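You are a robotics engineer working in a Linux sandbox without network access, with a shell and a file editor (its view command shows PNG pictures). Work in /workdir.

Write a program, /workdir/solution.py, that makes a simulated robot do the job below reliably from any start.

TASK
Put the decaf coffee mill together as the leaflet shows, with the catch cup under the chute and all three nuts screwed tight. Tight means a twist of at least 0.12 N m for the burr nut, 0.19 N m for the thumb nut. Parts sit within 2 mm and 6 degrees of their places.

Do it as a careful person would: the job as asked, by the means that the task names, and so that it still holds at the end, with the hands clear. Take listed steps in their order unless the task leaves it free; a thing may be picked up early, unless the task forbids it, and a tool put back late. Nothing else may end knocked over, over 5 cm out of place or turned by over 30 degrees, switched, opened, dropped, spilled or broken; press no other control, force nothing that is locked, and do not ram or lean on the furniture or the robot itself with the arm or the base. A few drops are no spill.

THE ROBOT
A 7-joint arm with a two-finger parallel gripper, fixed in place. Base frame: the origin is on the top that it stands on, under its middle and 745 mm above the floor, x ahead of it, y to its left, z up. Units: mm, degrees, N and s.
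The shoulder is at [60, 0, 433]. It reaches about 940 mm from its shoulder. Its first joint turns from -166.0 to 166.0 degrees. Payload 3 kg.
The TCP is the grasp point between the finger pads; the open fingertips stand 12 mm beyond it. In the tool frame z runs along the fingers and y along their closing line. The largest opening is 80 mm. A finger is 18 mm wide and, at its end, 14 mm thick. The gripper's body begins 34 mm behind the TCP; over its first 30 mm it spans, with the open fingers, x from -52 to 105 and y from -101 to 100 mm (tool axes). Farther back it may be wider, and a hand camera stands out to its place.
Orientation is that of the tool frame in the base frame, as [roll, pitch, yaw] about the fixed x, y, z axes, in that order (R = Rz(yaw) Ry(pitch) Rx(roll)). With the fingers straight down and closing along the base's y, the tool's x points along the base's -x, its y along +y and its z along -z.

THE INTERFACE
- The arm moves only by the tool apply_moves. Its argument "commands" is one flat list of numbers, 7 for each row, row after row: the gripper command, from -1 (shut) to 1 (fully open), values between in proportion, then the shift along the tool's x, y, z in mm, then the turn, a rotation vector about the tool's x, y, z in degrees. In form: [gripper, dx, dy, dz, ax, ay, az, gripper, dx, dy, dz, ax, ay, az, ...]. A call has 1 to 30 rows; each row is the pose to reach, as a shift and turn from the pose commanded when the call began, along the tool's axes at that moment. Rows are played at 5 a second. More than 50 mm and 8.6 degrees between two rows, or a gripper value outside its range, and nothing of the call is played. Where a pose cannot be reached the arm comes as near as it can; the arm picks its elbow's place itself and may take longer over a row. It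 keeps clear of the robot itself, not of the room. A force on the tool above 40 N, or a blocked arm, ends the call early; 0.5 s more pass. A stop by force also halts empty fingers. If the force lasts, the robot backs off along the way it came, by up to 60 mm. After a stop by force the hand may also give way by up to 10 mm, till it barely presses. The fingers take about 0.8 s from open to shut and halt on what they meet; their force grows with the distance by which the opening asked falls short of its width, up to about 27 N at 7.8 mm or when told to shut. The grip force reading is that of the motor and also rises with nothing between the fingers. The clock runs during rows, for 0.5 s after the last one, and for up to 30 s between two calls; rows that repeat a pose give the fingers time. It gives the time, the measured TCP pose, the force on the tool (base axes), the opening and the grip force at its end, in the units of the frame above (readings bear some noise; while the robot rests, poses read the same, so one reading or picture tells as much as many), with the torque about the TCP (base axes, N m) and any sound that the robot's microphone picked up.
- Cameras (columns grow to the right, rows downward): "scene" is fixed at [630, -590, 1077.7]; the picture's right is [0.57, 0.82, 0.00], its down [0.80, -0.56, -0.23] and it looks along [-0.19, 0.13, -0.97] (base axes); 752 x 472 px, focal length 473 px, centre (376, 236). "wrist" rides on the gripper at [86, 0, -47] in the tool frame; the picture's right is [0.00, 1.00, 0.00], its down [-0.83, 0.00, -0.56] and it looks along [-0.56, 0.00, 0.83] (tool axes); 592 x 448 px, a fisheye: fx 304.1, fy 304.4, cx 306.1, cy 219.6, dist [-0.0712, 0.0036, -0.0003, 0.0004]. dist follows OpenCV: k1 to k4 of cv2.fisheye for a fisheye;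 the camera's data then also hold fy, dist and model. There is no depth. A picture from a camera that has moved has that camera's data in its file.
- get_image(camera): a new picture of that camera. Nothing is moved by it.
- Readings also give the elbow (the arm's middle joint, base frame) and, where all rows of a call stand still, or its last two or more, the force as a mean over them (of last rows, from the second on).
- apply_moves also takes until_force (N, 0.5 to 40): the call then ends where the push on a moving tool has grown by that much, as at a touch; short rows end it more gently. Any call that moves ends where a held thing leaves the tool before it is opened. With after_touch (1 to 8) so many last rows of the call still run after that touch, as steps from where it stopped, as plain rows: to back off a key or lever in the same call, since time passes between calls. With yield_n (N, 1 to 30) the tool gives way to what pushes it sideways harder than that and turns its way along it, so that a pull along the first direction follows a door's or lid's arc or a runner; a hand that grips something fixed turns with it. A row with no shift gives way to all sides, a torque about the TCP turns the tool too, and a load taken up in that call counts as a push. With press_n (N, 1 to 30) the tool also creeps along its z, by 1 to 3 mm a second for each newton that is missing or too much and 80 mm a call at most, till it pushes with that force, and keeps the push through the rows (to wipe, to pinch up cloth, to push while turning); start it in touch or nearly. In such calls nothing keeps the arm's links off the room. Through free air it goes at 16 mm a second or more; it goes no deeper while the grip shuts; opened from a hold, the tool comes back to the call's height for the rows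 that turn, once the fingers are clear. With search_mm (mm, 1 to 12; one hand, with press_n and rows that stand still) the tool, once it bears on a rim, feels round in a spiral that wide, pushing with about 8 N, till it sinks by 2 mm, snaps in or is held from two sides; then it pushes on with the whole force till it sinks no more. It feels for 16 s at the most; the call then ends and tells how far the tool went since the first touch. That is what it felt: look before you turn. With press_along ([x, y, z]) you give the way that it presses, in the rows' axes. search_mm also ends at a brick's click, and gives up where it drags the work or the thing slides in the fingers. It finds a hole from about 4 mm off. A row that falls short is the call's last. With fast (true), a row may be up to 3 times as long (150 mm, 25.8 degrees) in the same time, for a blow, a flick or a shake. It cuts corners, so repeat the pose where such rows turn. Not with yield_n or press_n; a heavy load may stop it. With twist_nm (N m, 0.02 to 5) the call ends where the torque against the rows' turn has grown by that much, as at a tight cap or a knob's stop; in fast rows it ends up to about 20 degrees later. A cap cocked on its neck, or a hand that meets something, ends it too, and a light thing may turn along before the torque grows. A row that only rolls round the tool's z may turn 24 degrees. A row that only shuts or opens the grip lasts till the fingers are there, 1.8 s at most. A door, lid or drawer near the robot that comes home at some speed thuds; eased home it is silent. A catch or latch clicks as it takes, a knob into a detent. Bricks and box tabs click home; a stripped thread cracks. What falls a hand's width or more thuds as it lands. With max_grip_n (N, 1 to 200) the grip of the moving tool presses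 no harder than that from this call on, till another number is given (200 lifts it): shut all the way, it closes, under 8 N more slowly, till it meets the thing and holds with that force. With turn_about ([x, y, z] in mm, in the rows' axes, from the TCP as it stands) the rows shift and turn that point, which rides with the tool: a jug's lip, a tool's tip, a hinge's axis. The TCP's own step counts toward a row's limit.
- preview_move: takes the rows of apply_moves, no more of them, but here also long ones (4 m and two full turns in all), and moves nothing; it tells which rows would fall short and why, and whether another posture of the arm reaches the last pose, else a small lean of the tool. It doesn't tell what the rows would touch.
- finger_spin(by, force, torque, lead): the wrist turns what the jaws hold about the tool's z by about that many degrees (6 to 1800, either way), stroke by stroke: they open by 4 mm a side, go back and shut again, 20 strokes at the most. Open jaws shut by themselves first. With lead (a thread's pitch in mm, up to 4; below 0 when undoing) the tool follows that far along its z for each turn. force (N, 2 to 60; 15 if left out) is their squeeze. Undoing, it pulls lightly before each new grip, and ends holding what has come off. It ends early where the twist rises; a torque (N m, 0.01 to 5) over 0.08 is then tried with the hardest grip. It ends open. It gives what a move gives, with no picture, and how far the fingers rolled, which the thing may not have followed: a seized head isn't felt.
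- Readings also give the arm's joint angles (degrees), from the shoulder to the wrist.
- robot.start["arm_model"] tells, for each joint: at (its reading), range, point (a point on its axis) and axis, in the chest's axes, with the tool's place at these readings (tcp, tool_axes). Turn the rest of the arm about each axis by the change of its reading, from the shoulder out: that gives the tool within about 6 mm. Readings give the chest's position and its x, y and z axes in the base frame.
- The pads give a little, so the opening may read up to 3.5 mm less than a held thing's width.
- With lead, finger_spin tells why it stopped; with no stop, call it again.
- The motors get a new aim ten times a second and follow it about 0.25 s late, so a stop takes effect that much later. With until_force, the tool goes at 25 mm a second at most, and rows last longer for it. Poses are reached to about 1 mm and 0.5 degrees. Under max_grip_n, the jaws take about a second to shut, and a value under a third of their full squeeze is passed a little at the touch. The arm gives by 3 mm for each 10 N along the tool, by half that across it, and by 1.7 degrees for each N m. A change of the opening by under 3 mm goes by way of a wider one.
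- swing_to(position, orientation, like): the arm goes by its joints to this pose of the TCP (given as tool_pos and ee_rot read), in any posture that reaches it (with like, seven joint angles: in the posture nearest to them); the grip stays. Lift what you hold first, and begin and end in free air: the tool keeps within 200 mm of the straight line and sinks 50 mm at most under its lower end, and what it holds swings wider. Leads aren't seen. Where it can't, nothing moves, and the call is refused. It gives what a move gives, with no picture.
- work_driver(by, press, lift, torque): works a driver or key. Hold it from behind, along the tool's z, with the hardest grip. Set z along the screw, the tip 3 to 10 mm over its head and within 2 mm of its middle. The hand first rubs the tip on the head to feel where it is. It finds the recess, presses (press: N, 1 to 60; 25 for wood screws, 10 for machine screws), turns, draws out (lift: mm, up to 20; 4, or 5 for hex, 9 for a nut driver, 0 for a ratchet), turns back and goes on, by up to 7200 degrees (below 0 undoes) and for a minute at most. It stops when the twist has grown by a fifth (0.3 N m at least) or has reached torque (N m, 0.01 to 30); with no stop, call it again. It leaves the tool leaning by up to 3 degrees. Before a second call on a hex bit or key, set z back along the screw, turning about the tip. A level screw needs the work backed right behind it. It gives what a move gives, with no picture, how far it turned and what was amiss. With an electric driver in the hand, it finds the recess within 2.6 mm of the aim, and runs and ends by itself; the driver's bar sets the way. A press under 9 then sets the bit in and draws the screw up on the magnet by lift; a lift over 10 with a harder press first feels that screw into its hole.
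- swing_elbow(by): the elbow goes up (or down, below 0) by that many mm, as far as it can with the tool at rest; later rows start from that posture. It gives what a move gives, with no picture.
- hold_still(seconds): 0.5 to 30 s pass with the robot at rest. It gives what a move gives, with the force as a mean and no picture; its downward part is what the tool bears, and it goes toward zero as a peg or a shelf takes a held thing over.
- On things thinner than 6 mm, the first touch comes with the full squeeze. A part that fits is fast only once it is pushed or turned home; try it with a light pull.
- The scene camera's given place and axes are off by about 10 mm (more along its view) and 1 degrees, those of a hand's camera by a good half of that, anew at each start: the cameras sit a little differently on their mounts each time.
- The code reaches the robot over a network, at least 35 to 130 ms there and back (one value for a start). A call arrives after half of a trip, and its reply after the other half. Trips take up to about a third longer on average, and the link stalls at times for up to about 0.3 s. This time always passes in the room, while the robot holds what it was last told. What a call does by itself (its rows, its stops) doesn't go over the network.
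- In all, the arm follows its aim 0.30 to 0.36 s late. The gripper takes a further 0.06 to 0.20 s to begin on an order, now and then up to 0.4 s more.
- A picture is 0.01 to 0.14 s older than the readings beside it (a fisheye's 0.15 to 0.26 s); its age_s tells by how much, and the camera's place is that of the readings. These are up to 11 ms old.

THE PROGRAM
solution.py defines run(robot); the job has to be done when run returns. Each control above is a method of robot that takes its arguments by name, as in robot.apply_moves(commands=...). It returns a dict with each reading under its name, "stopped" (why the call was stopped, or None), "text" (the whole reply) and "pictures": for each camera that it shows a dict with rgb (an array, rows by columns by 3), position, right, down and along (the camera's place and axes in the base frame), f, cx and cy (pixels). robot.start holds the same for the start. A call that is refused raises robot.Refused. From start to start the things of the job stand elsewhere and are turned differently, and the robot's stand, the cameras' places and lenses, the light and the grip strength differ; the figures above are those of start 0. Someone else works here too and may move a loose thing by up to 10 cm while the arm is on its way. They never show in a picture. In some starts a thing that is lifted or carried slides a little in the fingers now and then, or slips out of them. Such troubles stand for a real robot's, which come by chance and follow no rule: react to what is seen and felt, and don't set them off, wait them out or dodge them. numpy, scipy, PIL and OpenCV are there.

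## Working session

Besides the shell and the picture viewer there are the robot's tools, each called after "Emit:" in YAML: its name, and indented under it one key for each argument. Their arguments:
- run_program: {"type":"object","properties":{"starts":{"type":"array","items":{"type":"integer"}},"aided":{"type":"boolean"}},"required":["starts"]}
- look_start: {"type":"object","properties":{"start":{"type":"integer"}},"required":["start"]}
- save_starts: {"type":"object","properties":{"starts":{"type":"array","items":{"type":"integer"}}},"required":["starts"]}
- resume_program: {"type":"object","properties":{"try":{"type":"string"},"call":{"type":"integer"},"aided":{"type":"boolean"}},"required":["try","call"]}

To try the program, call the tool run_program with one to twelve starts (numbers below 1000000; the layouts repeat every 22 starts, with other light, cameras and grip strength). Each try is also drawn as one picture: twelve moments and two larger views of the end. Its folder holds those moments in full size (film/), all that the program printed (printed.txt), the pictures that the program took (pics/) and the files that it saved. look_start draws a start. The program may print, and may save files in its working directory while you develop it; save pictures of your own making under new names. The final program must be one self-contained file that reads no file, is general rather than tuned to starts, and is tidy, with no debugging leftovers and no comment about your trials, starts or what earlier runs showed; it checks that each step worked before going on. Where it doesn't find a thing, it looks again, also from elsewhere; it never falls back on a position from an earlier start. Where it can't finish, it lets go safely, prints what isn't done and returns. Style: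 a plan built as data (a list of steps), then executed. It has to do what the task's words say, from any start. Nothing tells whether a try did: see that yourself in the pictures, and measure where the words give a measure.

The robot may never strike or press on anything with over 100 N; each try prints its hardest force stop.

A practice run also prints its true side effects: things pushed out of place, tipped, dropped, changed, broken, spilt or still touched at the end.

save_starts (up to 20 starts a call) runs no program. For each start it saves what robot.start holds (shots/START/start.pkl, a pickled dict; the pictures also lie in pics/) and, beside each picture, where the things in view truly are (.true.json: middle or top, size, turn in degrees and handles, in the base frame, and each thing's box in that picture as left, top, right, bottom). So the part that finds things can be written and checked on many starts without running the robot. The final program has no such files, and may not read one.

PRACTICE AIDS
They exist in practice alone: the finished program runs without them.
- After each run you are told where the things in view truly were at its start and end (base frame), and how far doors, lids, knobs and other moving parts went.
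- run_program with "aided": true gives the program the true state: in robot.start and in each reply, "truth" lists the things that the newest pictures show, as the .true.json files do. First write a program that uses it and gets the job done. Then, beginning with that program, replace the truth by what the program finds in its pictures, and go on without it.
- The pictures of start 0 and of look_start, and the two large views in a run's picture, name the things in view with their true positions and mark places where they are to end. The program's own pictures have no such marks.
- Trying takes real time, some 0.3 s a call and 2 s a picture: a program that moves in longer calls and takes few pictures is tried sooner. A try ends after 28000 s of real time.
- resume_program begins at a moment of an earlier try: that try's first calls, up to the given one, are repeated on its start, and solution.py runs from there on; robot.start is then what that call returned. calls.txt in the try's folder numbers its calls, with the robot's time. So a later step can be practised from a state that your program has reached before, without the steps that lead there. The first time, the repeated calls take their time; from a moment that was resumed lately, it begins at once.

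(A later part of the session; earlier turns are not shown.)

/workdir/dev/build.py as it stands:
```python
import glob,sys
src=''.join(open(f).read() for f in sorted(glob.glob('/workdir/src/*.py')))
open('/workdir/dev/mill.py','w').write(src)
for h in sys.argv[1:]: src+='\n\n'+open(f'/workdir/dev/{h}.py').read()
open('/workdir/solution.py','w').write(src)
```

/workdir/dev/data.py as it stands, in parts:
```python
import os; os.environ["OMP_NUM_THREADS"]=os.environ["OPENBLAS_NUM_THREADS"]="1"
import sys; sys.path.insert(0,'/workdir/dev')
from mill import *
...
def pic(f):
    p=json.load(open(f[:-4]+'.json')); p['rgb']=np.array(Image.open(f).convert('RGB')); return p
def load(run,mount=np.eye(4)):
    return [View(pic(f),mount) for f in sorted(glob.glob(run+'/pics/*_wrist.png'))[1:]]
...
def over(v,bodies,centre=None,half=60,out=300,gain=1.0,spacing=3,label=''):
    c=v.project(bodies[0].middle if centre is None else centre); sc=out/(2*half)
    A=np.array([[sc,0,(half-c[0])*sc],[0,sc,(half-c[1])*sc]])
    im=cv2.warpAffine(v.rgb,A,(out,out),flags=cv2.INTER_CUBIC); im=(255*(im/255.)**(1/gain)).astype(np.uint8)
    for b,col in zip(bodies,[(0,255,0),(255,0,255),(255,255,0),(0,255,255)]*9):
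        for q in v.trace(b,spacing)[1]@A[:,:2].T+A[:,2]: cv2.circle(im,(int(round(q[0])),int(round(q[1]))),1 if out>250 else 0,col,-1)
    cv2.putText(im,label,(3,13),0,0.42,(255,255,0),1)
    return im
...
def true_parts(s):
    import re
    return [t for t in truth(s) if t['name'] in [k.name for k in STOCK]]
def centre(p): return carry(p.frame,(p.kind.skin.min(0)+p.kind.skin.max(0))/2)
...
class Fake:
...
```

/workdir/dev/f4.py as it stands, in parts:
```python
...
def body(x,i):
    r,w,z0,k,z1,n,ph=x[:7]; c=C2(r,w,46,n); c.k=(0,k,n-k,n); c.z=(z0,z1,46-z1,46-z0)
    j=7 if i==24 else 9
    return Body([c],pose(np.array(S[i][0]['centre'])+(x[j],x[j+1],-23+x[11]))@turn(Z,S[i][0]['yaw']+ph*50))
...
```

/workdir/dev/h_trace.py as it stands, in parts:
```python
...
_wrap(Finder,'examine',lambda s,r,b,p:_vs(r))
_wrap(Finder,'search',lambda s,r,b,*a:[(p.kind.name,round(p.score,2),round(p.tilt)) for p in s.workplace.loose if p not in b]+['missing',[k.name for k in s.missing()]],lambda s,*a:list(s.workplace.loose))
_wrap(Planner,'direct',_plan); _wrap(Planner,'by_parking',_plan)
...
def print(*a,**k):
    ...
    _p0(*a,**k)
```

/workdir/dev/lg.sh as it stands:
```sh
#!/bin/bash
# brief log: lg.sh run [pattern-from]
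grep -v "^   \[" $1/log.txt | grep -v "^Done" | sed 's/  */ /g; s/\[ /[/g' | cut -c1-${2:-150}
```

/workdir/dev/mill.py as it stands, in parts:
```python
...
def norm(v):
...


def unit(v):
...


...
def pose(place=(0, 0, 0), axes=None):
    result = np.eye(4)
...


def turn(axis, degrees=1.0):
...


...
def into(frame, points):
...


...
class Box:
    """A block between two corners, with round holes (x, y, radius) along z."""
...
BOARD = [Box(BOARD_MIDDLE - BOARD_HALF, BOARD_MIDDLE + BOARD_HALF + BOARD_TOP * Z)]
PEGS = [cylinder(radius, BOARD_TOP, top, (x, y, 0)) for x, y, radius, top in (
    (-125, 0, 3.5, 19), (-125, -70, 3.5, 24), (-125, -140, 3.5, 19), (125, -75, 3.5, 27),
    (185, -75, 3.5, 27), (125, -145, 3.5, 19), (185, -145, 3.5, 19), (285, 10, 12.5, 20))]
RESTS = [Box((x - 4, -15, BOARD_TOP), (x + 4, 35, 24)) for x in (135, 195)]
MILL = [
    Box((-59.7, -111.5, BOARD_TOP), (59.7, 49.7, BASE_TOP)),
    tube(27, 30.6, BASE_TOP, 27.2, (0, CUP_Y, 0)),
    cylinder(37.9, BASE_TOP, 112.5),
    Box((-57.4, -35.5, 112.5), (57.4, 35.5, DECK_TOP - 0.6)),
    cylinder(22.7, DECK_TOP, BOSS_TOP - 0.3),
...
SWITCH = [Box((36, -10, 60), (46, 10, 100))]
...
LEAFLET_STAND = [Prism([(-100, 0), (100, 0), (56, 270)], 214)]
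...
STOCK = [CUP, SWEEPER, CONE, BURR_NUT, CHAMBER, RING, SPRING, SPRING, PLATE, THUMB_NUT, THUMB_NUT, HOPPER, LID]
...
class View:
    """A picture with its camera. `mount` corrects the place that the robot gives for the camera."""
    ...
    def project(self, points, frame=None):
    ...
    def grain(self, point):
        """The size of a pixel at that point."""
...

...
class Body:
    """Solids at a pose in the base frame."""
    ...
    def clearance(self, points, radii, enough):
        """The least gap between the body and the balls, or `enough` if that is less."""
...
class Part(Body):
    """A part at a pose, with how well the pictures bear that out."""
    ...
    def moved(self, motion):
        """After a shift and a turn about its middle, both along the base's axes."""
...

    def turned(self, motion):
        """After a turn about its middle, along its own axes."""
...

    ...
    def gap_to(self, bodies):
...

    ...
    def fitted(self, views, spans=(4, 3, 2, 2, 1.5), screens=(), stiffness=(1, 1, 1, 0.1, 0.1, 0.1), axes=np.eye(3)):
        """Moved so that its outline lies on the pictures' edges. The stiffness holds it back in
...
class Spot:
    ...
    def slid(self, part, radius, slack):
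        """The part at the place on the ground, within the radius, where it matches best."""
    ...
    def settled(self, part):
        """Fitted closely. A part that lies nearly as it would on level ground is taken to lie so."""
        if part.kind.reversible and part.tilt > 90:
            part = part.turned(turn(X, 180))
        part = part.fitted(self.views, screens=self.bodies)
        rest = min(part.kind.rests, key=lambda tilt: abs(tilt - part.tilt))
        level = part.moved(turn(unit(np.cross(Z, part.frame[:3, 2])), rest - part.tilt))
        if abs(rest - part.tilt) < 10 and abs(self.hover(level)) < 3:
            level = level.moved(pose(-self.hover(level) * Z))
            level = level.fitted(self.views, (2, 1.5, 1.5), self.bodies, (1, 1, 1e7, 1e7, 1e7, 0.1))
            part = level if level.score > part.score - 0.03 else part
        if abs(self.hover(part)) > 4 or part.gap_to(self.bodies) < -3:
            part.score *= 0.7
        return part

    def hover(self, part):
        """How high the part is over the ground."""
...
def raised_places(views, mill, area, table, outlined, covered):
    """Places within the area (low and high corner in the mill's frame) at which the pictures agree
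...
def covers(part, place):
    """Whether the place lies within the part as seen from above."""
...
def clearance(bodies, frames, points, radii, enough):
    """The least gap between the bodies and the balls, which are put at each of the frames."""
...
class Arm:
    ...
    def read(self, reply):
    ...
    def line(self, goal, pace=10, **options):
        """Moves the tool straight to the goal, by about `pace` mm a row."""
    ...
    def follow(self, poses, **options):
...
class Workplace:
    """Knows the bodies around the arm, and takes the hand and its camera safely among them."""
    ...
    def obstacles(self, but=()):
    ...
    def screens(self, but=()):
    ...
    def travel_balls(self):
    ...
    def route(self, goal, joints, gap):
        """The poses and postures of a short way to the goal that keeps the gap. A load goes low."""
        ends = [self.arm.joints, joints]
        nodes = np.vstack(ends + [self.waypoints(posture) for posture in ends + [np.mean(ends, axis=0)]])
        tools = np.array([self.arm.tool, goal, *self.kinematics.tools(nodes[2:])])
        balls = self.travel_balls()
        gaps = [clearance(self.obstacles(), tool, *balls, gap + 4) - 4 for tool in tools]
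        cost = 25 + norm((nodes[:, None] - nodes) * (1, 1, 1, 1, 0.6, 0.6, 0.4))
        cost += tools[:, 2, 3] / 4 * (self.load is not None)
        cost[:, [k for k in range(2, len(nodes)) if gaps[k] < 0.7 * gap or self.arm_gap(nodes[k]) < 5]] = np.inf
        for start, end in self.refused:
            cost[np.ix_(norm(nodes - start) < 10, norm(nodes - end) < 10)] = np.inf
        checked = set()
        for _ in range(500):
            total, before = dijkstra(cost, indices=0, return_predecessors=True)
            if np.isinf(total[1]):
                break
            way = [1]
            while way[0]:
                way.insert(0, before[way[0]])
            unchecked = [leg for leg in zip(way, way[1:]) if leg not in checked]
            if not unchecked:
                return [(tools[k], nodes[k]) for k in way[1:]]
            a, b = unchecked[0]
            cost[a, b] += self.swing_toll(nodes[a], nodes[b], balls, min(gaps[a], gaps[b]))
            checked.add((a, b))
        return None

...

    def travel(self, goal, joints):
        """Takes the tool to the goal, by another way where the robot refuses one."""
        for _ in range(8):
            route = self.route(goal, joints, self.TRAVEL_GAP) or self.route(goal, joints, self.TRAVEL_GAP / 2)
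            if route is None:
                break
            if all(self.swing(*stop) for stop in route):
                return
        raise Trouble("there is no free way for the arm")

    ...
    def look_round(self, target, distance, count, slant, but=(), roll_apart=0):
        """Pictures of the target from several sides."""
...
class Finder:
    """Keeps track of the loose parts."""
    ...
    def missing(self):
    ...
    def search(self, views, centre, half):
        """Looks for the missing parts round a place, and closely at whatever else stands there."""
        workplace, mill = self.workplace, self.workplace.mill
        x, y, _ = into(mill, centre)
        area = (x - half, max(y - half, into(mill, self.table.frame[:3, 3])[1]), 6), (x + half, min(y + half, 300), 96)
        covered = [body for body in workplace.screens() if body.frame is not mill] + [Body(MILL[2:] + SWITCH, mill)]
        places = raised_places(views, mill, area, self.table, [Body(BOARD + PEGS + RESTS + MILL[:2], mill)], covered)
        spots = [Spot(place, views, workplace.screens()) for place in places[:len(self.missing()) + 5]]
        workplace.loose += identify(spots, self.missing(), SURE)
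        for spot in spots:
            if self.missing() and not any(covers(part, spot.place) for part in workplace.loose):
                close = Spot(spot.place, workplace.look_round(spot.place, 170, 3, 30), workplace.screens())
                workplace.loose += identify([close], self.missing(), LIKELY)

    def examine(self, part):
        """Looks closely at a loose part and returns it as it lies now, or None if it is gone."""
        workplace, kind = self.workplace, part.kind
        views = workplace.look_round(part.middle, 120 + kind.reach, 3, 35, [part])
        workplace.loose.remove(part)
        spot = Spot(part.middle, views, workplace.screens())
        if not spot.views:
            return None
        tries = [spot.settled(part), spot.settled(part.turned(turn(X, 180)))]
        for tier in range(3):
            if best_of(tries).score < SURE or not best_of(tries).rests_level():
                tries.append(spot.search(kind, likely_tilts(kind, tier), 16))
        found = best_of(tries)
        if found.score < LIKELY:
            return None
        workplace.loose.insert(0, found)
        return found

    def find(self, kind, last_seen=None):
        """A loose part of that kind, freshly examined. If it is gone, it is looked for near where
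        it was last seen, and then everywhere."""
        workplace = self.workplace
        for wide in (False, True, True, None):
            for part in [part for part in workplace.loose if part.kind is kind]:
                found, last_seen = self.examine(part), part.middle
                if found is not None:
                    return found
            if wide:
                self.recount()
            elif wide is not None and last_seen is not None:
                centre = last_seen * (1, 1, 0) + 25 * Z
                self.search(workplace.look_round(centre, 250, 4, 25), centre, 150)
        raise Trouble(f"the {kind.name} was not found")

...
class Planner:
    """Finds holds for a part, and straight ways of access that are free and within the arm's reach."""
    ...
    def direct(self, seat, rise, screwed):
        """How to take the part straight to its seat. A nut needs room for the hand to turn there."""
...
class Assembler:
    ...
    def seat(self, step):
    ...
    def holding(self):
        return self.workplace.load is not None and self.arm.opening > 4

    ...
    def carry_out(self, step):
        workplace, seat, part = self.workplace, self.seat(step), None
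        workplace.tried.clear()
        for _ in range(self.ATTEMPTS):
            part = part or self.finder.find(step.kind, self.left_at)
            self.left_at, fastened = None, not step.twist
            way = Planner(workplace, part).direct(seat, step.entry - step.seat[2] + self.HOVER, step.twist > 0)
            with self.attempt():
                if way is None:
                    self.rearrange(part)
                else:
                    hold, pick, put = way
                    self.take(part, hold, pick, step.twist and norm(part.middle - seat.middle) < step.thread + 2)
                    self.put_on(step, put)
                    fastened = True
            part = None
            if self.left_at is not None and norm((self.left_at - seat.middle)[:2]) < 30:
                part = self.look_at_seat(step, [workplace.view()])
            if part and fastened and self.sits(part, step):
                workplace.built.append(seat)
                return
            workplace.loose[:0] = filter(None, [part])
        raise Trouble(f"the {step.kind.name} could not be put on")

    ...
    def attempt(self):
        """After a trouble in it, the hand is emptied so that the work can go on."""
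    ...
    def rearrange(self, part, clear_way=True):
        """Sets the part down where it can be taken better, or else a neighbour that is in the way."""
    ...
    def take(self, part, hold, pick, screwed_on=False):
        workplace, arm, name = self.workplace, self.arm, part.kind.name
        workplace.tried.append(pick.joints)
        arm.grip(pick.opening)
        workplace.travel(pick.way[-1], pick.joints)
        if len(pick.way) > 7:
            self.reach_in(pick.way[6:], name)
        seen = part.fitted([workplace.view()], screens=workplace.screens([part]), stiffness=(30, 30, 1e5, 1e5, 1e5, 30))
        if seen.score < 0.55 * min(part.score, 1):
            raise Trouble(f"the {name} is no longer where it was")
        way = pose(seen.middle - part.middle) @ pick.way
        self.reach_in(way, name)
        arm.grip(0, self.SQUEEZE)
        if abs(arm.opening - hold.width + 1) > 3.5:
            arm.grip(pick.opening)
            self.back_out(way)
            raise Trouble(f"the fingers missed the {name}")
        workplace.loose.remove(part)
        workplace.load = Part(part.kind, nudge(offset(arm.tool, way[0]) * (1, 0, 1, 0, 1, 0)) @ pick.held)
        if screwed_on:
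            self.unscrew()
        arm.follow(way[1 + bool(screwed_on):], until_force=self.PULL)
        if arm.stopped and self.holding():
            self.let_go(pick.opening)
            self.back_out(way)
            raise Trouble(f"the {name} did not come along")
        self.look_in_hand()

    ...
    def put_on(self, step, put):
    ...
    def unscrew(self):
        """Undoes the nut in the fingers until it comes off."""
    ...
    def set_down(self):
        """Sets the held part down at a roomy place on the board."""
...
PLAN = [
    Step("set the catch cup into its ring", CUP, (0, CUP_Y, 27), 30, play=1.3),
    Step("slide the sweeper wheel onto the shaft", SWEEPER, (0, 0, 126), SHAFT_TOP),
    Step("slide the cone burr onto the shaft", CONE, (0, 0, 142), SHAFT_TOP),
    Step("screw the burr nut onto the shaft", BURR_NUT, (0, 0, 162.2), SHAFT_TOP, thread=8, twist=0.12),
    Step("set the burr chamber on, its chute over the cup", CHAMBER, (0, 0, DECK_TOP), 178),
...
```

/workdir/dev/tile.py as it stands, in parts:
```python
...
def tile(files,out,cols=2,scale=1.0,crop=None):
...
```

```bash
cd /workdir; ls runs/018_start28/pics | sed -n 1,12p | tr '\n' ' '; cat >> dev/data.py <<'EOF'
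def rpics(run): return sorted(glob.glob(run+'/pics/*_wrist.png'))
def rworld(run,k=0):
    d=pickle.load(open(run+'/states.pkl','rb'))[k]; M=d['mill']; s=int(run.split('start')[1])
    W=Workplace(Fake(s%22)); W.mill=M; W.unseen=95; W.mount=d['mount']
    W.fixed+=[Body(BOARD,M),Body(PEGS+RESTS,M),Body(MILL+SWITCH,M),Body(LEAFLET_STAND,d['leaflet'])]
    W.loose=[Part(STOCK[i],f,sc) for i,f,sc in d['loose']]
    W.built=[Part(st.kind,M@pose(st.seat)) for st in PLAN[:d['n']]]
    W.arm.joints,W.arm.tool=d['joints'],d['tool']
    F=Finder(W); F.table=Body([Box((-900,0,-30),(900,800,0))],d['table'])
    return W,F
def rview(run,n,mount,opening=80): return View(pic(rpics(run)[n]),mount,opening)
EOF
cat > dev/f5.py <<'EOF'
from data import *
run=sys.argv[1]; n=int(sys.argv[2])
W,F=rworld(run); found=W.loose; W.loose=[]; M=W.mill
vs=[rview(run,k,W.mount) for k in range(1,n+1)]
x,y,half=0,0,520
area = (x - half, max(y - half, into(M, F.table.frame[:3, 3])[1]), 6), (x + half, min(y + half, 300), 96)
covered = [body for body in W.screens() if body.frame is not M] + [Body(MILL[2:] + SWITCH, M)]
P = raised_places(vs, M, area, F.table, [Body(BOARD + PEGS + RESTS + MILL[:2], M)], covered)
T=true_parts(int(run.split('start')[1]))
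for p in P:
    t=min(T,key=lambda t:norm((t['centre']-p)[:2]))
    print(into(M,p).round(), t['name'] if norm((t['centre']-p)[:2])<40 else '-', round(norm((t['centre']-p)[:2])), [q.kind.name for q in found if covers(q,p)])
for t in T:
    if not any(q.kind.name==t['name'] and norm(centre(q)-t['centre'])<6 for q in found): print('MISS',t['name'],into(M,t['centre']).round(),t['tilt'])
EOF
for r in 28 38 29; do echo == $r; python3 dev/f5.py runs/018_start$r 21; done
```

```text
000_scene.json 000_scene.png 000_wrist.json 000_wrist.png 003_wrist.json 003_wrist.png 007_wrist.json 007_wrist.png 011_wrist.json 011_wrist.png 015_wrist.json 015_wrist.png == 28
[-132. -236.   55.] burr chamber 39 ['burr chamber']
[148. -54.  31.] cone burr 2 ['cone burr']
[  92. -186.   28.] thumb nut 4 ['thumb nut']
[-176. -242.   45.] burr chamber 6 ['burr chamber']
[-326. -188.   28.] sweeper wheel 7 ['sweeper wheel']
[164.  -6.  43.] bridge plate 16 ['bridge plate']
[-356.  -62.   39.] ring burr 10 ['ring burr']
[ 322. -114.   28.] hopper lid 28 ['hopper lid']
[ -86. -234.   36.] thumb nut 3 ['thumb nut']
[ 178. -198.   73.] hopper 24 ['hopper']
[114.  10.  41.] - 50 ['bridge plate']
[ 166. -148.   75.] hopper 29 ['hopper']
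[ 318. -168.   38.] hopper lid 27 ['hopper lid']
[ 320. -140.   35.] hopper lid 5 ['hopper lid']
[ 102. -112.   36.] spring 3 ['spring']
[ -40. -234.   31.] spring 1 ['spring']
[-146.   20.   55.] catch cup 25 ['catch cup']
[ 200. -156.   70.] hopper 28 ['hopper']
[  46. -256.   14.] burr nut 7 []
[208.  10.  43.] - 44 ['bridge plate']
[52. 36. 60.] - 115 []
[270.  14.  65.] - 106 []
MISS burr nut [  47. -263.    8.] 180
== 38
[-254. -232.   42.] burr chamber 25 ['burr chamber']
[ -34. -176.   30.] sweeper wheel 6 ['sweeper wheel']
[170.  32.  36.] bridge plate 22 ['bridge plate']
[314.  -6.  29.] thumb nut 3 ['thumb nut']
[-234. -190.   55.] burr chamber 23 ['burr chamber']
[224. 116.  15.] thumb nut 2 ['thumb nut']
[-184.  -50.   28.] cone burr 3 ['cone burr']
[166.  -8.  34.] bridge plate 18 ['bridge plate']
[180. 102.  17.] spring 2 ['spring']
[ 302. -128.   36.] hopper lid 29 ['hopper lid']
[ 304. -150.   46.] hopper lid 7 ['hopper lid']
[  32. -198.   63.] catch cup 22 ['catch cup']
[  46. -158.   61.] catch cup 22 ['catch cup']
[  12. -170.   70.] catch cup 21 ['catch cup']
[-162.   34.   39.] ring burr 14 ['ring burr']
[-152.   62.   38.] ring burr 17 ['ring burr']
[ 96. 190.  49.] hopper 36 ['hopper']
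[  86. -236.   25.] spring 1 ['spring']
[ 86. 120.  28.] hopper 34 ['hopper']
[210.  10.  40.] - 46 ['bridge plate']
[216. -12.  36.] - 56 ['bridge plate']
[14. 74. 33.] burr nut 6 []
[ 22. -54.  41.] - 122 []
[-390. -154.   36.] - 164 []
[36. 34. 48.] - 51 []
[-480. -216.   20.] - 243 []
[ 70. -28.  48.] - 102 []
[70. 54. 77.] - 65 []
[-16. -94.  46.] - 90 []
[302.  90.  21.] - 81 []
[-232.   88.   12.] - 80 []
MISS spring [179. 104.   7.] 90
MISS burr nut [10. 77. 20.] 0
== 29
[164.  26.  42.] bridge plate 16 ['bridge plate']
[ 118. -196.   34.] cone burr 0 ['cone burr']
[ -96. -236.   21.] sweeper wheel 0 ['sweeper wheel']
[-188. -100.   40.] burr chamber 40 ['burr chamber']
[-264.    6.   35.] ring burr 15 ['ring burr']
[-220. -112.   41.] burr chamber 33 ['burr chamber']
[-200. -146.   44.] burr chamber 8 ['burr chamber']
[66. 96. 17.] thumb nut 4 ['thumb nut']
[ 120. -242.   30.] spring 1 ['spring']
[ 222. -132.   31.] hopper lid 28 ['hopper lid']
[364. -74.  20.] thumb nut 4 ['thumb nut']
[ 252. -148.   40.] hopper lid 27 ['hopper lid']
[142.  84.  62.] hopper 22 ['hopper']
[206.  42.  31.] - 52 ['bridge plate']
[-224.   64.   26.] burr nut 4 ['burr nut']
[-284.  -98.   74.] catch cup 23 []
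[204. -16.  36.] - 47 ['bridge plate']
[118.  10.  42.] - 47 ['bridge plate']
[206.  12.  43.] - 41 ['bridge plate']
[  34. -210.   47.] spring 2 []
[134. 130.  67.] hopper 30 ['hopper']
[-324. -116.   57.] catch cup 22 []
[ 222. -184.   34.] hopper lid 25 ['hopper lid']
[ -46. -230.   76.] - 50 []
[38. 34. 49.] - 64 []
[14. 50. 58.] - 66 []
[274.  22.  47.] - 110 []
[280.  94.  15.] - 130 []
[282. 160.  12.] - 143 []
[-266.   84.   70.] - 45 []
[282. 126.  10.] - 134 []
MISS catch cup [-306. -103.   43.] 0
MISS spring [  34. -212.   35.] 0
```

```bash
cd /workdir; cat > dev/ed.py <<'EOF'
def sub(f,a,b,n=1):
    f='/workdir/src/'+f+'.py' if '/' not in f else f
    s=open(f).read(); assert s.count(a)==n,(f,s.count(a),a[:60]); open(f,'w').write(s.replace(a,b))
EOF
cat > /tmp/e.py <<'EOF'
import sys; sys.path.insert(0,'/workdir/dev')
from ed import sub
sub('e_find','''        part = part.fitted(self.views, screens=self.bodies)
        rest = min(part.kind.rests, key=lambda tilt: abs(tilt - part.tilt))
        level = part.moved(turn(unit(np.cross(Z, part.frame[:3, 2])), rest - part.tilt))
        if abs(rest - part.tilt) < 10 and abs(self.hover(level)) < 3:
            level = level.moved(pose(-self.hover(level) * Z))
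            level = level.fitted(self.views, (2, 1.5, 1.5), self.bodies, (1, 1, 1e7, 1e7, 1e7, 0.1))
            part = level if level.score > part.score - 0.03 else part
        if abs(self.hover(part)) > 4 or part.gap_to(self.bodies) < -3:
            part.score *= 0.7
        return part
''','''        part = self.judged(part.fitted(self.views, screens=self.bodies))
        rest = min(part.kind.rests, key=lambda tilt: abs(tilt - part.tilt))
        level = part.moved(turn(unit(np.cross(Z, part.frame[:3, 2])), rest - part.tilt))
        if abs(rest - part.tilt) < 10 and abs(self.hover(level)) < 3:
            level = level.moved(pose(-self.hover(level) * Z))
            level = self.judged(level.fitted(self.views, (2, 1.5, 1.5), self.bodies, (1, 1, 1e7, 1e7, 1e7, 0.1)))
            part = level if level.score > part.score - 0.03 else part
        return part

    def judged(self, part):
        """With less of a score if it floats, or is sunk into something."""
        fault = max(abs(self.hover(part)), -part.gap_to(self.bodies))
        return Part(part.kind, part.frame, part.score * np.interp(fault, (1.8, 4), (1, 0.7)))
''')
sub('g_cell','''        tries = [spot.settled(part), spot.settled(part.turned(turn(X, 180)))]
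''','''        tries = [spot.settled(part), spot.settled(spot.slid(part.turned(turn(X, 180)), 3, 1))]
''')
sub('g_cell','''places[:len(self.missing()) + 5]]''','''places[:3 * len(self.missing()) + 5]]''')
sub('g_cell','''        workplace, mill = self.workplace, self.workplace.mill
        x, y, _ = into(mill, centre)
''','''        workplace, mill = self.workplace, self.workplace.mill
        if not views:
            return
        x, y, _ = into(mill, centre)
''')
sub('g_cell','''workplace.look_round(centre, 250, 4, 25), centre, 150)''','''workplace.look_round(centre, 250, 4, 25, workplace.screens()), centre, 150)''')
sub('g_cell','''    def travel(self, goal, joints):
        """Takes the tool to the goal, by another way where the robot refuses one."""
        for _ in range(8):
''','''    def rise_clear(self):
        """Lifts the hand straight up if it is close to something, and gains room that way."""
        balls, tools = self.travel_balls(), [pose(up * Z) @ self.arm.aim for up in range(0, 64, 8)]
        gaps = np.array([clearance(self.obstacles(), tool, *balls, 5) for tool in tools])
        if gaps.argmax() and gaps[:gaps.argmax()].min() > gaps[0] - 1.5:
            self.arm.line(tools[gaps.argmax()], 8, until_force=10)

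    def travel(self, goal, joints):
        """Takes the tool to the goal, by another way where the robot refuses one."""
        self.rise_clear()
        for _ in range(8):
''')
sub('g_cell','''        gaps = [clearance(self.obstacles(), tool, *balls, gap + 4) - 4 for tool in tools]
''','''        gaps = [max(clearance(self.obstacles(), tool, *balls, gap + 4) - 4, -2) for tool in tools]
''')
sub('i_hands','''        workplace.tried.clear()
''','''        workplace.tried.clear()
        self.left_at = None
''')
sub('i_hands','''            way = Planner(workplace, part).direct(seat, step.entry - step.seat[2] + self.HOVER, step.twist > 0)
            with self.attempt():
                if way is None:
                    self.rearrange(part)
                else:
                    hold, pick, put = way
                    self.take(part, hold, pick, step.twist and norm(part.middle - seat.middle) < step.thread + 2)
                    self.put_on(step, put)
''','''            way = Planner(workplace, part).direct(seat, step.entry - step.seat[2] + self.HOVER, step.twist > 0)
            with self.attempt():
                if way is None:
                    self.rearrange(part)
                elif step.twist and norm(part.middle - seat.middle) < step.thread + 2:
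                    self.take(part, *way[:2], screwed_on=True)
                    self.set_down()
                else:
                    self.take(part, *way[:2])
                    self.put_on(step, way[2])
''')
sub('i_hands','''            self.unscrew()
        arm.follow(way[1 + bool(screwed_on):], until_force=self.PULL)
''','''            self.unscrew()
            way = np.array([pose(up * Z) @ arm.aim for up in range(0, 40, 8)])
        arm.follow(way[1:], until_force=self.PULL)
''')
sub('i_hands','self.arm.opening > 4','self.arm.opening > 8')
sub('/workdir/dev/h_trace.py','(p.kind.name,round(p.score,2),round(p.tilt))','f"{p.kind.name[:7]} {p.score:.2f} {p.tilt:.0f}"')
EOF
python3 /tmp/e.py && python3 dev/build.py h_log h_trace; grep -h "w=" runs/018_start29/log.txt | grep -o "w=[0-9.]*" | sort -t= -k2 -n | uniq -c | head -12 | tr '\n' ' '; grep -n "thumb" runs/018_start27/log.txt | grep examine | cut -c1-140
cat > dev/f6.py <<'EOF'
from data import *
run,k,n,name=sys.argv[1],int(sys.argv[2]),int(sys.argv[3]),sys.argv[4]
W,F=rworld(run,k)
vs=[rview(run,i,W.mount,float(sys.argv[5])) for i in (n-2,n-1,n)]
W.look_round=lambda *a,**k:vs
p=min([p for p in W.loose if p.kind.name==name],key=lambda p:norm(vs[0].project(p.middle)-vs[0].centre))
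print(p.middle,p.tilt,p.score); q=F.examine(p); print(q.middle,q.tilt,q.score)
tile([over(v,[q],half=1.6*q.reach/v.grain(q.middle),gain=1.3) for v in vs],'/workdir/v/a.png',3)
EOF
```

```text
      8 w=0.0      10 w=0.2       4 w=14.1       2 w=14.2       7 w=14.8       4 w=16.8       8 w=17.1       5 w=17.2       1 w=21.0       7 w=21.3       8 w=23.7       5 w=23.8 352: examine (1s): thumb nut [573.   -1.2  19. ] tilt 0.0 sc 1.04 pic121 TRUE d=[-0.   1.2 -0. ] tilt 0
385: examine (2s): thumb nut [439.9 257.6   3.3] tilt 0.0 sc 1.00 pic128 TRUE d=[0.1 0.4 3.7] tilt 180
```

```bash
cd /workdir; python3 dev/f6.py runs/018_start27 10 128 "thumb nut" 34; cat dev/g2.py dev/n1.py dev/g6.py; cat dev/f4.py | head -30
```

```text
[439.75 257.5    4.26] 1.4618733638248562 0.9631667720851782
[439.97 257.54   7.  ] 180.0 0.9604245694644797
from data import *
from collections import Counter
def setup(s,k,idx=0):
    W=world(s); P=Planner(W); st=PLAN[k]
    for t in PLAN[:k]:
        if t.kind is not st.kind: W.loose.remove([p for p in W.loose if p.kind is t.kind][0])
        W.built.append(Part(t.kind,W.mill@pose(t.seat)))
    return W,P,st,[p for p in W.loose if p.kind is st.kind][idx],Part(st.kind,W.mill@pose(st.seat))
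def name(W,b):
    return b.kind.name if isinstance(b,Part) else 'table' if b is W.table else 'trunk' if b is W.trunk else ['rplate','board','pegs','mill','leaflet'][W.fixed.index(b)]
def why(s,k,put,idx=0,maxn=400):
    W,P,st,part,seat=setup(s,k,idx); fr=likenesses(seat if put else part); res={}
    print(s,st.kind.name,'put' if put else 'pick',part.middle,into(W.mill,part.middle),round(part.tilt))
    hs=[h for h in holds(st.kind) if awkwardness(fr@h.tool).min()<np.inf and (not put or h.coaxial or not st.twist)]
    hs=hs[::max(1,len(hs)//maxn)]
    for h in hs:
        c=res.setdefault(15*round(h.lean/15),Counter()); tools=fr@h.tool; tools=tools[awkwardness(tools)<np.inf]; balls=hand_balls(h.width+5,12); free=[]
        for t in tools:
            hit=[b for b in W.obstacles([part]) if clearance([b],t,*balls,1)<=0]
            if W.table in hit or W.fixed[1] in hit: continue
            if hit: c['+'.join(name(W,b)[:6] for b in hit)]+=1
            else: free.append(t)
        if free:
            q,ok=W.kinematics.solve(free); c['ik']+=int((~ok).sum())
            for qq in q[ok]: c['armgap' if W.arm_gap(qq)<3 else 'OK']+=1
    for l in sorted(res):
        if res[l]: print('  ',l,' '.join(f'{k}:{v}' for k,v in res[l].most_common(6) if v))
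if __name__=='__main__':
    for a in eval(sys.argv[1]): why(*a)
from g6 import *
from multiprocessing import Pool
def f(a):
    s,k,i,early=a[:4]; W,P,st,part,seat=setup(s,k,i); t=time.process_time(); W.arm.joints=W.arm.joints+(a[4] if len(a)>4 else 0)
    if early&1: W.built=[]
    obs=W.obstacles(W.loose if early&2 else [part]); N=Nook(W,part,obs); t1=time.process_time(); G=N.best_grips(); t2=time.process_time(); N.best_grips=lambda:G
    r=N.access(); o=f'{a} {st.kind.name} n={len(G)} {t1-t:.0f}+{t2-t1:.0f}+{time.process_time()-t2:.0f}s '
    if G: o+=f'gap {G[0][2]:.1f} play {(G[0][1][0]*N.PLAY).round()} '
    if r:
        h,A=r; o+=f'| lean {h.lean} hc {h.cost:.1f} gap {-A.cost:.1f} o {A.opening:.0f} steps {len(A.way)} out {offset(A.way[0],A.way[-1]).round()} j5 {A.joints[4]:.0f} exact {clearance(obs,A.way,*hand_balls(A.opening,1.5),9):.1f} part {clearance([part],A.way,*hand_balls(A.opening,3),9):.1f}'
    print(o,flush=True)
if __name__=='__main__':
    with Pool(2) as p: p.map(f,eval(sys.argv[1]),1)
from g2 import *
def plot(W,part,half=200,out=400,tools=(),opening=40,label=''):
    im=np.full((out,out,3),255,np.uint8); c=part.middle; sc=out/2/half
    px=lambda P:np.round(np.stack([out/2-(P[:,1]-c[1])*sc,out/2-(P[:,0]-c[0])*sc],1)).astype(np.int32)
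    L=[]
    for b in W.screens():
        for so in b.solids:
            P=carry(b.frame,skin([so],8)); L.append((P[:,2].max(),P,b))
    for z,P,b in sorted(L,key=lambda e:e[0]):
        g=int(max(235-z*1.1,40)); h=cv2.convexHull(px(P))
        if b is W.fixed[0]: cv2.polylines(im,[h],True,(0,0,255),1)
        else: cv2.fillPoly(im,[h],(255,60,60) if b is part else (g,min(g+40,255),g) if b in W.loose else (g,g,g))
    for t in tools:
        for so in fingers(opening)+HAND_BODY: cv2.polylines(im,[cv2.convexHull(px(carry(t,skin([so],500))))],True,(200,0,200),1)
    cv2.putText(im,label,(3,15),0,0.5,(0,0,0),1)
    return im
if __name__=='__main__':
    ims=[]
    for s,k,i in eval(sys.argv[1]):
        W,P,st,part,seat=setup(s,k,i); ims.append(plot(W,part,label=f'{s} {st.kind.name} {part.middle.round()} {part.tilt:.0f}'))
    while len(ims)%4: ims.append(ims[0]*0)
    Image.fromarray(np.vstack([np.hstack(ims[k:k+4]) for k in range(0,len(ims),4)])).save('/workdir/v/a.png')
from data import *
from scipy.optimize import minimize
M,mount,S=pickle.load(open('/workdir/runs/010_start11/low.pkl','rb'))
class C2(Coil):
    def edges(self, eye, step):
        radius = self.radius - self.wire
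        share = spaced(400,0.5)
        out = heading(360 * self.turns * share)
        core = radius * out + np.interp(share*self.turns,self.k,self.z)[:, None] * Z
        along = unit(2 * np.pi * radius * np.cross(Z, out) + self.high / self.turns * Z)
        aside = self.wire * unit(np.cross(along, core - eye))
        return np.vstack([core - aside, core + aside]), np.vstack([along, along])
VS={i:[View(p,mount) for _,p in S[i:i+4]] for i in (24,28)}
def body(x,i):
    r,w,z0,k,z1,n,ph=x[:7]; c=C2(r,w,46,n); c.k=(0,k,n-k,n); c.z=(z0,z1,46-z1,46-z0)
    j=7 if i==24 else 9
    return Body([c],pose(np.array(S[i][0]['centre'])+(x[j],x[j+1],-23+x[11]))@turn(Z,S[i][0]['yaw']+ph*50))
f=lambda x:-sum(edge_score(VS[i],body(x,i),slack=0)[0] for i in VS)
res=[]
for n in (10,):
  for k,z1 in ((1,3.2),(1.2,4),(1.5,5)):
    x=np.array([6.3,1,0.9,k,z1,n,0,-.3,.3,-.3,.3,0])
    r=minimize(f,x,method='Nelder-Mead',options=dict(maxfev=900,initial_simplex=np.vstack([x,x+0.25*np.eye(12)])))
    print(r.fun/2,r.x); res.append(r)
x=min(res,key=lambda r:r.fun).x; ims=[]
for i in VS:
    for v in VS[i][:3]:
        b=body(x,i); ims.append(over(v,[b],half=28/v.grain(b.middle),out=250,gain=1.3)[::-1,::-1][:,60:190])
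tile(ims,'/workdir/v/a.png',6,1.6)
```

```bash
cd /workdir; (setsid nohup sh -c 'for i in $(seq 1 400); do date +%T; free -m | sed -n 2p; ps -eo rss,pcpu,cmd --sort=-rss | head -4 | cut -c1-90; sleep 30; done' > /tmp/mem.log 2>&1 &)
```

```text
(no output)
```

Emit:
run_program:
  starts: [38,27,28,35,25,43]
  aided: true

```text
start 38: the program ran to its end; ended at 2251 s after 855 calls; force stops 0; side effects: none; picture: runs/019_start38/film.png
truly, at the start (base frame, mm): catch cup middle [480.0, 309.0, 43.0], turned 138.0 degrees; sweeper wheel middle [437.0, 257.0, 20.0], turned -36.0 degrees; cone burr middle [236.0, 243.0, 22.0], turned 161.0 degrees; burr chamber middle [316.0, 91.0, 28.0], turned 123.0 degrees; ring burr middle [184.0, 330.0, 23.0], turned -105.0 degrees; bridge plate middle [442.0, 534.0, 28.0], turned 45.0 degrees; spring middle [561.0, 303.0, 23.0], turned 135.0 degrees; spring middle [386.0, 610.0, 7.0], turned 11.0 degrees; hopper middle [289.0, 584.0, 28.0], turned -132.0 degrees; hopper lid middle [658.0, 513.0, 28.0], turned 12.0 degrees; burr nut middle [285.0, 472.0, 20.0], turned 135.0 degrees; thumb nut middle [411.0, 651.0, 7.0], turned 167.0 degrees; thumb nut middle [562.0, 627.0, 19.0], turned 179.0 degrees; mill base middle [354.0, 388.0, 100.0], turned 45.0 degrees; coffee mill leaflet middle [10.0, 445.0, 133.0], turned 34.0 degrees
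truly, at the end (base frame, mm): catch cup middle [383.0, 360.0, 58.0], turned 62.0 degrees; burr chamber middle [346.0, 397.0, 136.0], turned 45.0 degrees; ring burr middle [334.0, 409.0, 155.0], turned -120.0 degrees; bridge plate middle [332.0, 409.0, 170.0], turned -135.0 degrees; hopper middle [333.0, 409.0, 206.0], turned -64.0 degrees; hopper lid middle [333.0, 409.0, 254.0], turned -153.0 degrees; thumb nut middle [364.0, 441.0, 181.0], turned 51.0 degrees; thumb nut middle [301.0, 379.0, 181.0], turned -145.0 degrees; mill base middle [354.0, 388.0, 100.0], turned 45.0 degrees; blue parts board middle [382.0, 361.0, 14.0], turned 45.0 degrees
Trouble: there is no free way for the arm
Trouble: there is no free way for the arm
Trouble: there is no free way for the arm

start 27: the program ran to its end; ended at 2234 s after 792 calls; force stops 0; side effects: none; picture: runs/019_start27/film.png
truly, at the start (base frame, mm): catch cup middle [758.0, -297.0, 26.0], turned -136.0 degrees; sweeper wheel middle [508.0, 113.0, 20.0], turned 76.0 degrees; cone burr middle [467.0, -193.0, 22.0], turned -103.0 degrees; burr chamber middle [685.0, -110.0, 28.0], turned 101.0 degrees; ring burr middle [632.0, 60.0, 13.0], turned -76.0 degrees; bridge plate middle [279.0, 53.0, 28.0], turned 135.0 degrees; spring middle [373.0, 248.0, 35.0], turned -175.0 degrees; spring middle [621.0, -29.0, 35.0], turned -53.0 degrees; hopper middle [284.0, 209.0, 52.0], turned -5.0 degrees; hopper lid middle [200.0, 273.0, 18.0], turned -99.0 degrees; burr nut middle [529.0, -232.0, 20.0], turned -101.0 degrees; thumb nut middle [440.0, 258.0, 7.0], turned -153.0 degrees; thumb nut middle [573.0, 0.0, 19.0], turned -151.0 degrees; mill base middle [425.0, -34.0, 100.0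], turned 135.0 degrees; coffee mill leaflet middle [386.0, -385.0, 133.0], turned 149.0 degrees; blue parts board middle [453.0, -7.0, 14.0], turned 135.0 degrees
truly, at the end (base frame, mm): catch cup middle [453.0, -5.0, 58.0], turned 132.0 degrees; cone burr middle [403.0, -56.0, 152.0], turned -103.0 degrees; burr chamber middle [416.0, -44.0, 136.0], turned 135.0 degrees; ring burr middle [404.0, -56.0, 155.0], turned 42.0 degrees; bridge plate middle [403.0, -57.0, 170.0], turned 135.0 degrees; spring middle [372.0, -25.0, 143.0], turned 96.0 degrees; hopper middle [284.0, 209.0, 52.0], turned -5.0 degrees; hopper lid middle [199.0, 274.0, 18.0], turned -99.0 degrees; burr nut middle [403.0, -56.0, 170.0], turned -34.0 degrees; thumb nut middle [443.0, 256.0, 7.0], turned -148.0 degrees; thumb nut middle [651.0, -148.0, 19.0], turned 95.0 degrees; mill base middle [425.0, -34.0, 100.0], turned 135.0 degrees; blue parts board middle [453.0, -7.0, 14.0], turned 135.0 degrees
Trouble: the arm was stopped on its way: the held thing left the tool; the commanded pose is now the measured one
Trouble: the bridge plate did not come along
Trouble: the bridge plate did not come along
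Trouble: the thumb nut sits askew in the fingers
Trouble: the thumb nut sits askew in the fingers
Trouble: the thumb nut slipped out of the fingers
Trouble: there is no free way for the arm
Trouble: there is no free way for the arm
Trouble: there is no free way for the arm
Trouble: there is no free way for the arm
Trouble: there is no free way for the arm
Trouble: there is no free way for the arm
Trouble: there is no free way for the arm
Trouble: there is no free way for the arm
Trouble: there is no free way for the arm
Stopped: the thumb nut could not be put on
Not done: screw a thumb nut onto the left post
Not done: screw a thumb nut onto the right post
Not done: set the hopper into the bridge plate
Not done: put the lid on the hopper

start 28: the program ran to its end; ended at 2067 s after 674 calls; force stops 0; side effects: none; picture: runs/019_start28/film.png
truly, at the start (base frame, mm): catch cup middle [551.0, -132.0, 43.0], turned 111.0 degrees; sweeper wheel middle [806.0, -124.0, 20.0], turned 34.0 degrees; cone burr middle [373.0, 122.0, 22.0], turned -18.0 degrees; burr chamber middle [731.0, 30.0, 22.0], turned 53.0 degrees; ring burr middle [727.0, -222.0, 23.0], turned 21.0 degrees; bridge plate middle [315.0, 89.0, 28.0], turned 135.0 degrees; spring middle [448.0, 130.0, 35.0], turned -40.0 degrees; spring middle [632.0, 116.0, 23.0], turned -178.0 degrees; hopper middle [435.0, 229.0, 52.0], turned 125.0 degrees; hopper lid middle [309.0, 308.0, 28.0], turned 118.0 degrees; burr nut middle [591.0, 197.0, 8.0], turned -23.0 degrees; thumb nut middle [508.0, 177.0, 19.0], turned -148.0 degrees; thumb nut middle [662.0, 82.0, 10.0], turned 56.0 degrees; mill base middle [460.0, 1.0, 100.0], turned 135.0 degrees; blue parts board middle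 [488.0, 28.0, 14.0], turned 135.0 degrees
truly, at the end (base frame, mm): catch cup middle [489.0, 29.0, 58.0], turned 171.0 degrees; burr chamber middle [451.0, -9.0, 136.0], turned 134.0 degrees; ring burr middle [439.0, -22.0, 155.0], turned 125.0 degrees; bridge plate middle [438.0, -20.0, 170.0], turned -45.0 degrees; hopper middle [438.0, -21.0, 206.0], turned 101.0 degrees; hopper lid middle [438.0, -21.0, 254.0], turned 43.0 degrees; thumb nut middle [469.0, -52.0, 181.0], turned -28.0 degrees; thumb nut middle [407.0, 10.0, 181.0], turned -98.0 degrees; mill base middle [460.0, 1.0, 100.0], turned 135.0 degrees; blue parts board middle [488.0, 28.0, 14.0], turned 135.0 degrees; coffee mill leaflet middle [367.0, -299.0, 133.0], turned 135.0 degrees
Trouble: there is no free way for the arm
Trouble: there is no free way for the arm
Trouble: there is no free way for the arm

start 35: the program ran to its end; ended at 1881 s after 461 calls; force stops 0; side effects: none; picture: runs/019_start35/film.png
truly, at the start (base frame, mm): catch cup middle [293.0, -690.0, 43.0], turned -87.0 degrees; sweeper wheel middle [435.0, -685.0, 20.0], turned -70.0 degrees; cone burr middle [477.0, -255.0, 16.0], turned 123.0 degrees; burr chamber middle [448.0, -457.0, 28.0], turned -152.0 degrees; ring burr middle [421.0, -349.0, 23.0], turned 106.0 degrees; bridge plate middle [235.0, -210.0, 28.0], turned 90.0 degrees; spring middle [261.0, -63.0, 35.0], turned 162.0 degrees; spring middle [310.0, -80.0, 35.0], turned 145.0 degrees; hopper middle [410.0, 49.0, 28.0], turned 179.0 degrees; hopper lid middle [332.0, -16.0, 25.0], turned 97.0 degrees; burr nut middle [209.0, -504.0, 20.0], turned 4.0 degrees; thumb nut middle [406.0, -116.0, 19.0], turned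 -42.0 degrees; mill base middle [276.0, -375.0, 100.0], turned 90.0 degrees; blue parts board middle [315.0, -375.0, 14.0], turned 90.0 degrees
truly, at the end (base frame, mm): catch cup middle [317.0, -376.0, 58.0], turned -12.0 degrees; sweeper wheel middle [245.0, -375.0, 134.0], turned 139.0 degrees; cone burr middle [478.0, -255.0, 16.0], turned 122.0 degrees; burr chamber middle [448.0, -457.0, 28.0], turned -152.0 degrees; ring burr middle [387.0, -291.0, 23.0], turned 99.0 degrees; bridge plate middle [235.0, -210.0, 28.0], turned 90.0 degrees; spring middle [261.0, -63.0, 35.0], turned 162.0 degrees; spring middle [310.0, -80.0, 35.0], turned 145.0 degrees; hopper middle [410.0, 49.0, 28.0], turned 179.0 degrees; hopper lid middle [332.0, -16.0, 25.0], turned 97.0 degrees; burr nut middle [209.0, -504.0, 20.0], turned 4.0 degrees; thumb nut middle [406.0, -116.0, 19.0], turned -42.0 degrees; mill base middle [276.0, -375.0, 100.0], turned 90.0 degrees; blue parts board middle [315.0, -375.0, 14.0], turned 90.0 degrees
Trouble: the sweeper wheel slipped out of the fingers
Trouble: there is no free way for the arm
Trouble: there is no free way for the arm
Trouble: there is no free way for the arm
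Trouble: there is no free way for the arm
Trouble: there is no free way for the arm
Trouble: the hand met something on its way to the cone burr
Trouble: there is no free way for the arm
Trouble: there is no free way for the arm
Trouble: there is no free way for the arm
Trouble: there is no free way for the arm
Trouble: there is no free way for the arm
Trouble: there is no free way for the arm
Stopped: the cone burr could not be put on
Not done: slide the cone burr onto the shaft
Not done: screw the burr nut onto the shaft
Not done: set the burr chamber on, its chute over the cup
Not done: set the ring burr into the chamber
Not done: slide a spring onto the left post
Not done: slide a spring onto the right post
Not done: slide the bridge plate onto both posts
Not done: screw a thumb nut onto the left post
Not done: screw a thumb nut onto the right post
Not done: set the hopper into the bridge plate
Not done: put the lid on the hopper

start 25: the program ran to its end; ended at 689 s after 349 calls; force stops 0; side effects: none; picture: runs/019_start25/film.png
truly, at the start (base frame, mm): catch cup middle [488.0, -148.0, 43.0], turned -113.0 degrees; sweeper wheel middle [603.0, 117.0, 20.0], turned 173.0 degrees; cone burr middle [710.0, 49.0, 10.0], turned 45.0 degrees; burr chamber middle [627.0, -181.0, 28.0], turned 18.0 degrees; ring burr middle [764.0, -30.0, 20.0], turned 57.0 degrees; bridge plate middle [244.0, 159.0, 28.0], turned 135.0 degrees; spring middle [353.0, -40.0, 35.0], turned 95.0 degrees; spring middle [404.0, 358.0, 7.0], turned 131.0 degrees; hopper middle [486.0, 230.0, 52.0], turned 79.0 degrees; hopper lid middle [339.0, 245.0, 28.0], turned -137.0 degrees; burr nut middle [651.0, -61.0, 20.0], turned -145.0 degrees; thumb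 nut middle [199.0, 268.0, 19.0], turned -43.0 degrees; thumb nut middle [148.0, 304.0, 19.0], turned 113.0 degrees; coffee mill leaflet middle [361.0, -276.0, 133.0], turned 141.0 degrees; mill base middle [390.0, 71.0, 100.0], turned 135.0 degrees; blue parts board middle [417.0, 99.0, 14.0], turned 135.0 degrees
truly, at the end (base frame, mm): catch cup middle [450.0, -200.0, 26.0], turned -129.0 degrees; sweeper wheel middle [603.0, 117.0, 20.0], turned 173.0 degrees; cone burr middle [710.0, 49.0, 10.0], turned 45.0 degrees; burr chamber middle [627.0, -181.0, 28.0], turned 18.0 degrees; ring burr middle [764.0, -30.0, 20.0], turned 57.0 degrees; bridge plate middle [244.0, 159.0, 28.0], turned 135.0 degrees; spring middle [353.0, -40.0, 35.0], turned 95.0 degrees; spring middle [404.0, 358.0, 7.0], turned 131.0 degrees; hopper middle [486.0, 230.0, 52.0], turned 79.0 degrees; hopper lid middle [339.0, 245.0, 28.0], turned -137.0 degrees; burr nut middle [651.0, -61.0, 20.0], turned -144.0 degrees; thumb nut middle [199.0, 268.0, 19.0], turned -43.0 degrees; thumb nut middle [148.0, 304.0, 19.0], turned 113.0 degrees; mill base middle [390.0, 71.0, 100.0], turned 135.0 degrees; blue parts board middle [417.0, 99.0, 14.0], turned 135.0 degrees
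Trouble: the catch cup is no longer where it was
Trouble: the arm was stopped on its way: the held thing left the tool; the commanded pose is now the measured one
Trouble: the catch cup can't be taken
Trouble: the catch cup can't be taken
Trouble: the catch cup can't be taken
Trouble: the catch cup can't be taken
Trouble: the catch cup can't be taken
Trouble: the catch cup can't be taken
Trouble: the catch cup can't be taken
Trouble: the catch cup can't be taken
Trouble: the catch cup can't be taken
Trouble: the catch cup can't be taken
Stopped: the catch cup could not be put on
Not done: set the catch cup into its ring
Not done: slide the sweeper wheel onto the shaft
Not done: slide the cone burr onto the shaft
Not done: screw the burr nut onto the shaft
Not done: set the burr chamber on, its chute over the cup
Not done: set the ring burr into the chamber
Not done: slide a spring onto the left post
Not done: slide a spring onto the right post
Not done: slide the bridge plate onto both posts
Not done: screw a thumb nut onto the left post
Not done: screw a thumb nut onto the right post
Not done: set the hopper into the bridge plate
Not done: put the lid on the hopper

start 43: the program ran to its end; ended at 1816 s after 644 calls; force stops 0; side effects: none; picture: runs/019_start43/film.png
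truly, at the start (base frame, mm): catch cup middle [284.0, -719.0, 43.0], turned 84.0 degrees; sweeper wheel middle [383.0, -518.0, 20.0], turned 25.0 degrees; cone burr middle [154.0, -562.0, 22.0], turned -85.0 degrees; burr chamber middle [405.0, -639.0, 28.0], turned -180.0 degrees; ring burr middle [203.0, -756.0, 23.0], turned 30.0 degrees; bridge plate middle [185.0, -260.0, 28.0], turned 90.0 degrees; spring middle [238.0, -547.0, 35.0], turned 79.0 degrees; spring middle [286.0, -205.0, 35.0], turned -149.0 degrees; hopper middle [230.0, -15.0, 28.0], turned -169.0 degrees; hopper lid middle [358.0, -196.0, 28.0], turned 122.0 degrees; burr nut middle [239.0, -306.0, 20.0], turned 78.0 degrees; thumb nut middle [411.0, -391.0, 19.0], turned 80.0 degrees; thumb nut middle [106.0, -391.0, 12.0], turned -82.0 degrees; mill base middle [226.0, -425.0, 100.0], turned 90.0 degrees; blue parts board middle [265.0, -425.0, 14.0], turned 90.0 degrees
truly, at the end (base frame, mm): catch cup middle [268.0, -425.0, 58.0], turned 159.0 degrees; burr chamber middle [212.0, -425.0, 136.0], turned 89.0 degrees; bridge plate middle [195.0, -425.0, 170.0], turned 89.0 degrees; spring middle [195.0, -382.0, 143.0], turned -17.0 degrees; hopper middle [195.0, -425.0, 206.0], turned -161.0 degrees; hopper lid middle [195.0, -424.0, 254.0], turned 73.0 degrees; thumb nut middle [195.0, -469.0, 181.0], turned 115.0 degrees; thumb nut middle [195.0, -381.0, 181.0], turned 94.0 degrees; mill base middle [226.0, -425.0, 100.0], turned 90.0 degrees; blue parts board middle [265.0, -425.0, 14.0], turned 90.0 degrees
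Trouble: the thumb nut sits askew in the fingers
Trouble: the hopper lid is no longer where it was
```

```bash
cd /workdir; pkill -f "seq 1 400"; sed -n '61,66p;181,186p' /tmp/mem.log; dev/lg.sh runs/019_start25 170 | head -24
```

```text
 search (70s): ['bridge 1.09 0', 'burr ch 1.05 0', 'hopper 1.20 0', 'catch c 0.97 0', 'hopper 0.99 0', 'sweeper 1.00 0', 'cone bu 1.06 0', 'thumb n 1.01 2', 'thumb n 0.98
 prepare (108s): 
== set the catch cup into its ring cpu 108
 examine (2s): catch cup [488.3 -148.3 43. ] tilt 0.0 sc 0.99 pic24 TRUE d=[-0.3 0.3 -0. ] tilt 0
 direct (4s): hold lean -5 at [0.26 0. 59.49] c1.0 pick lean -5 c0.0 o68 put lean -5 c0.5
 take [-0. -0.1 0. ] z 12.0 catch cup [488.3 -148.4 43. ] tilt 0.0 sc 0.08 pic25 TRUE d=[57.7 72.4 -0. ] tilt 0
Trouble: the catch cup is no longer where it was
 examine (3s): None
 search (2s): ['catch c 1.00 0', 'missing', []]
 examine (1s): catch cup [546.4 -75.4 43. ] tilt 0.0 sc 0.99 pic35 TRUE d=[-0.4 -0.6 -0. ] tilt 0
 direct (5s): hold lean -5 at [0.26 0. 59.49] c1.0 pick lean -5 c0.0 o68 put lean -5 c0.5
 take [0.2 0. 0. ] z 12.0 catch cup [546.6 -75.4 43. ] tilt 0.0 sc 1.07 pic36 TRUE d=[-0.6 -0.6 -0. ] tilt 0
 look_in_hand (0s): moved [-0. -0. -0.1] turned [-0. 0. 0.] catch cup [546.9 -75.4 87.9] tilt 0.1 sc 0.86 pic37 TRUE d=[-0.9 -0.6 0.1] tilt 0
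Trouble: the arm was stopped on its way: the held thing left the tool; the commanded pose is now the measured one
 search (24s): ['missing', ['catch cup']]
 search (7s): ['catch c 0.87 90', 'missing', []]
 examine (2s): catch cup [451. -200.6 26.1] tilt 90.0 sc 0.92 pic72 TRUE d=[-1. 0.6 -0.1] tilt 90
 direct (0s): None
 by_parking (1s): None
 access (5s): None
 access (5s): None
Trouble: the catch cup can't be taken
 examine (2s): catch cup [451.3 -200.7 26.1] tilt 90.0 sc 0.87 pic75 TRUE d=[-1.3 0.7 -0.1] tilt 90
 direct (0s): None
```

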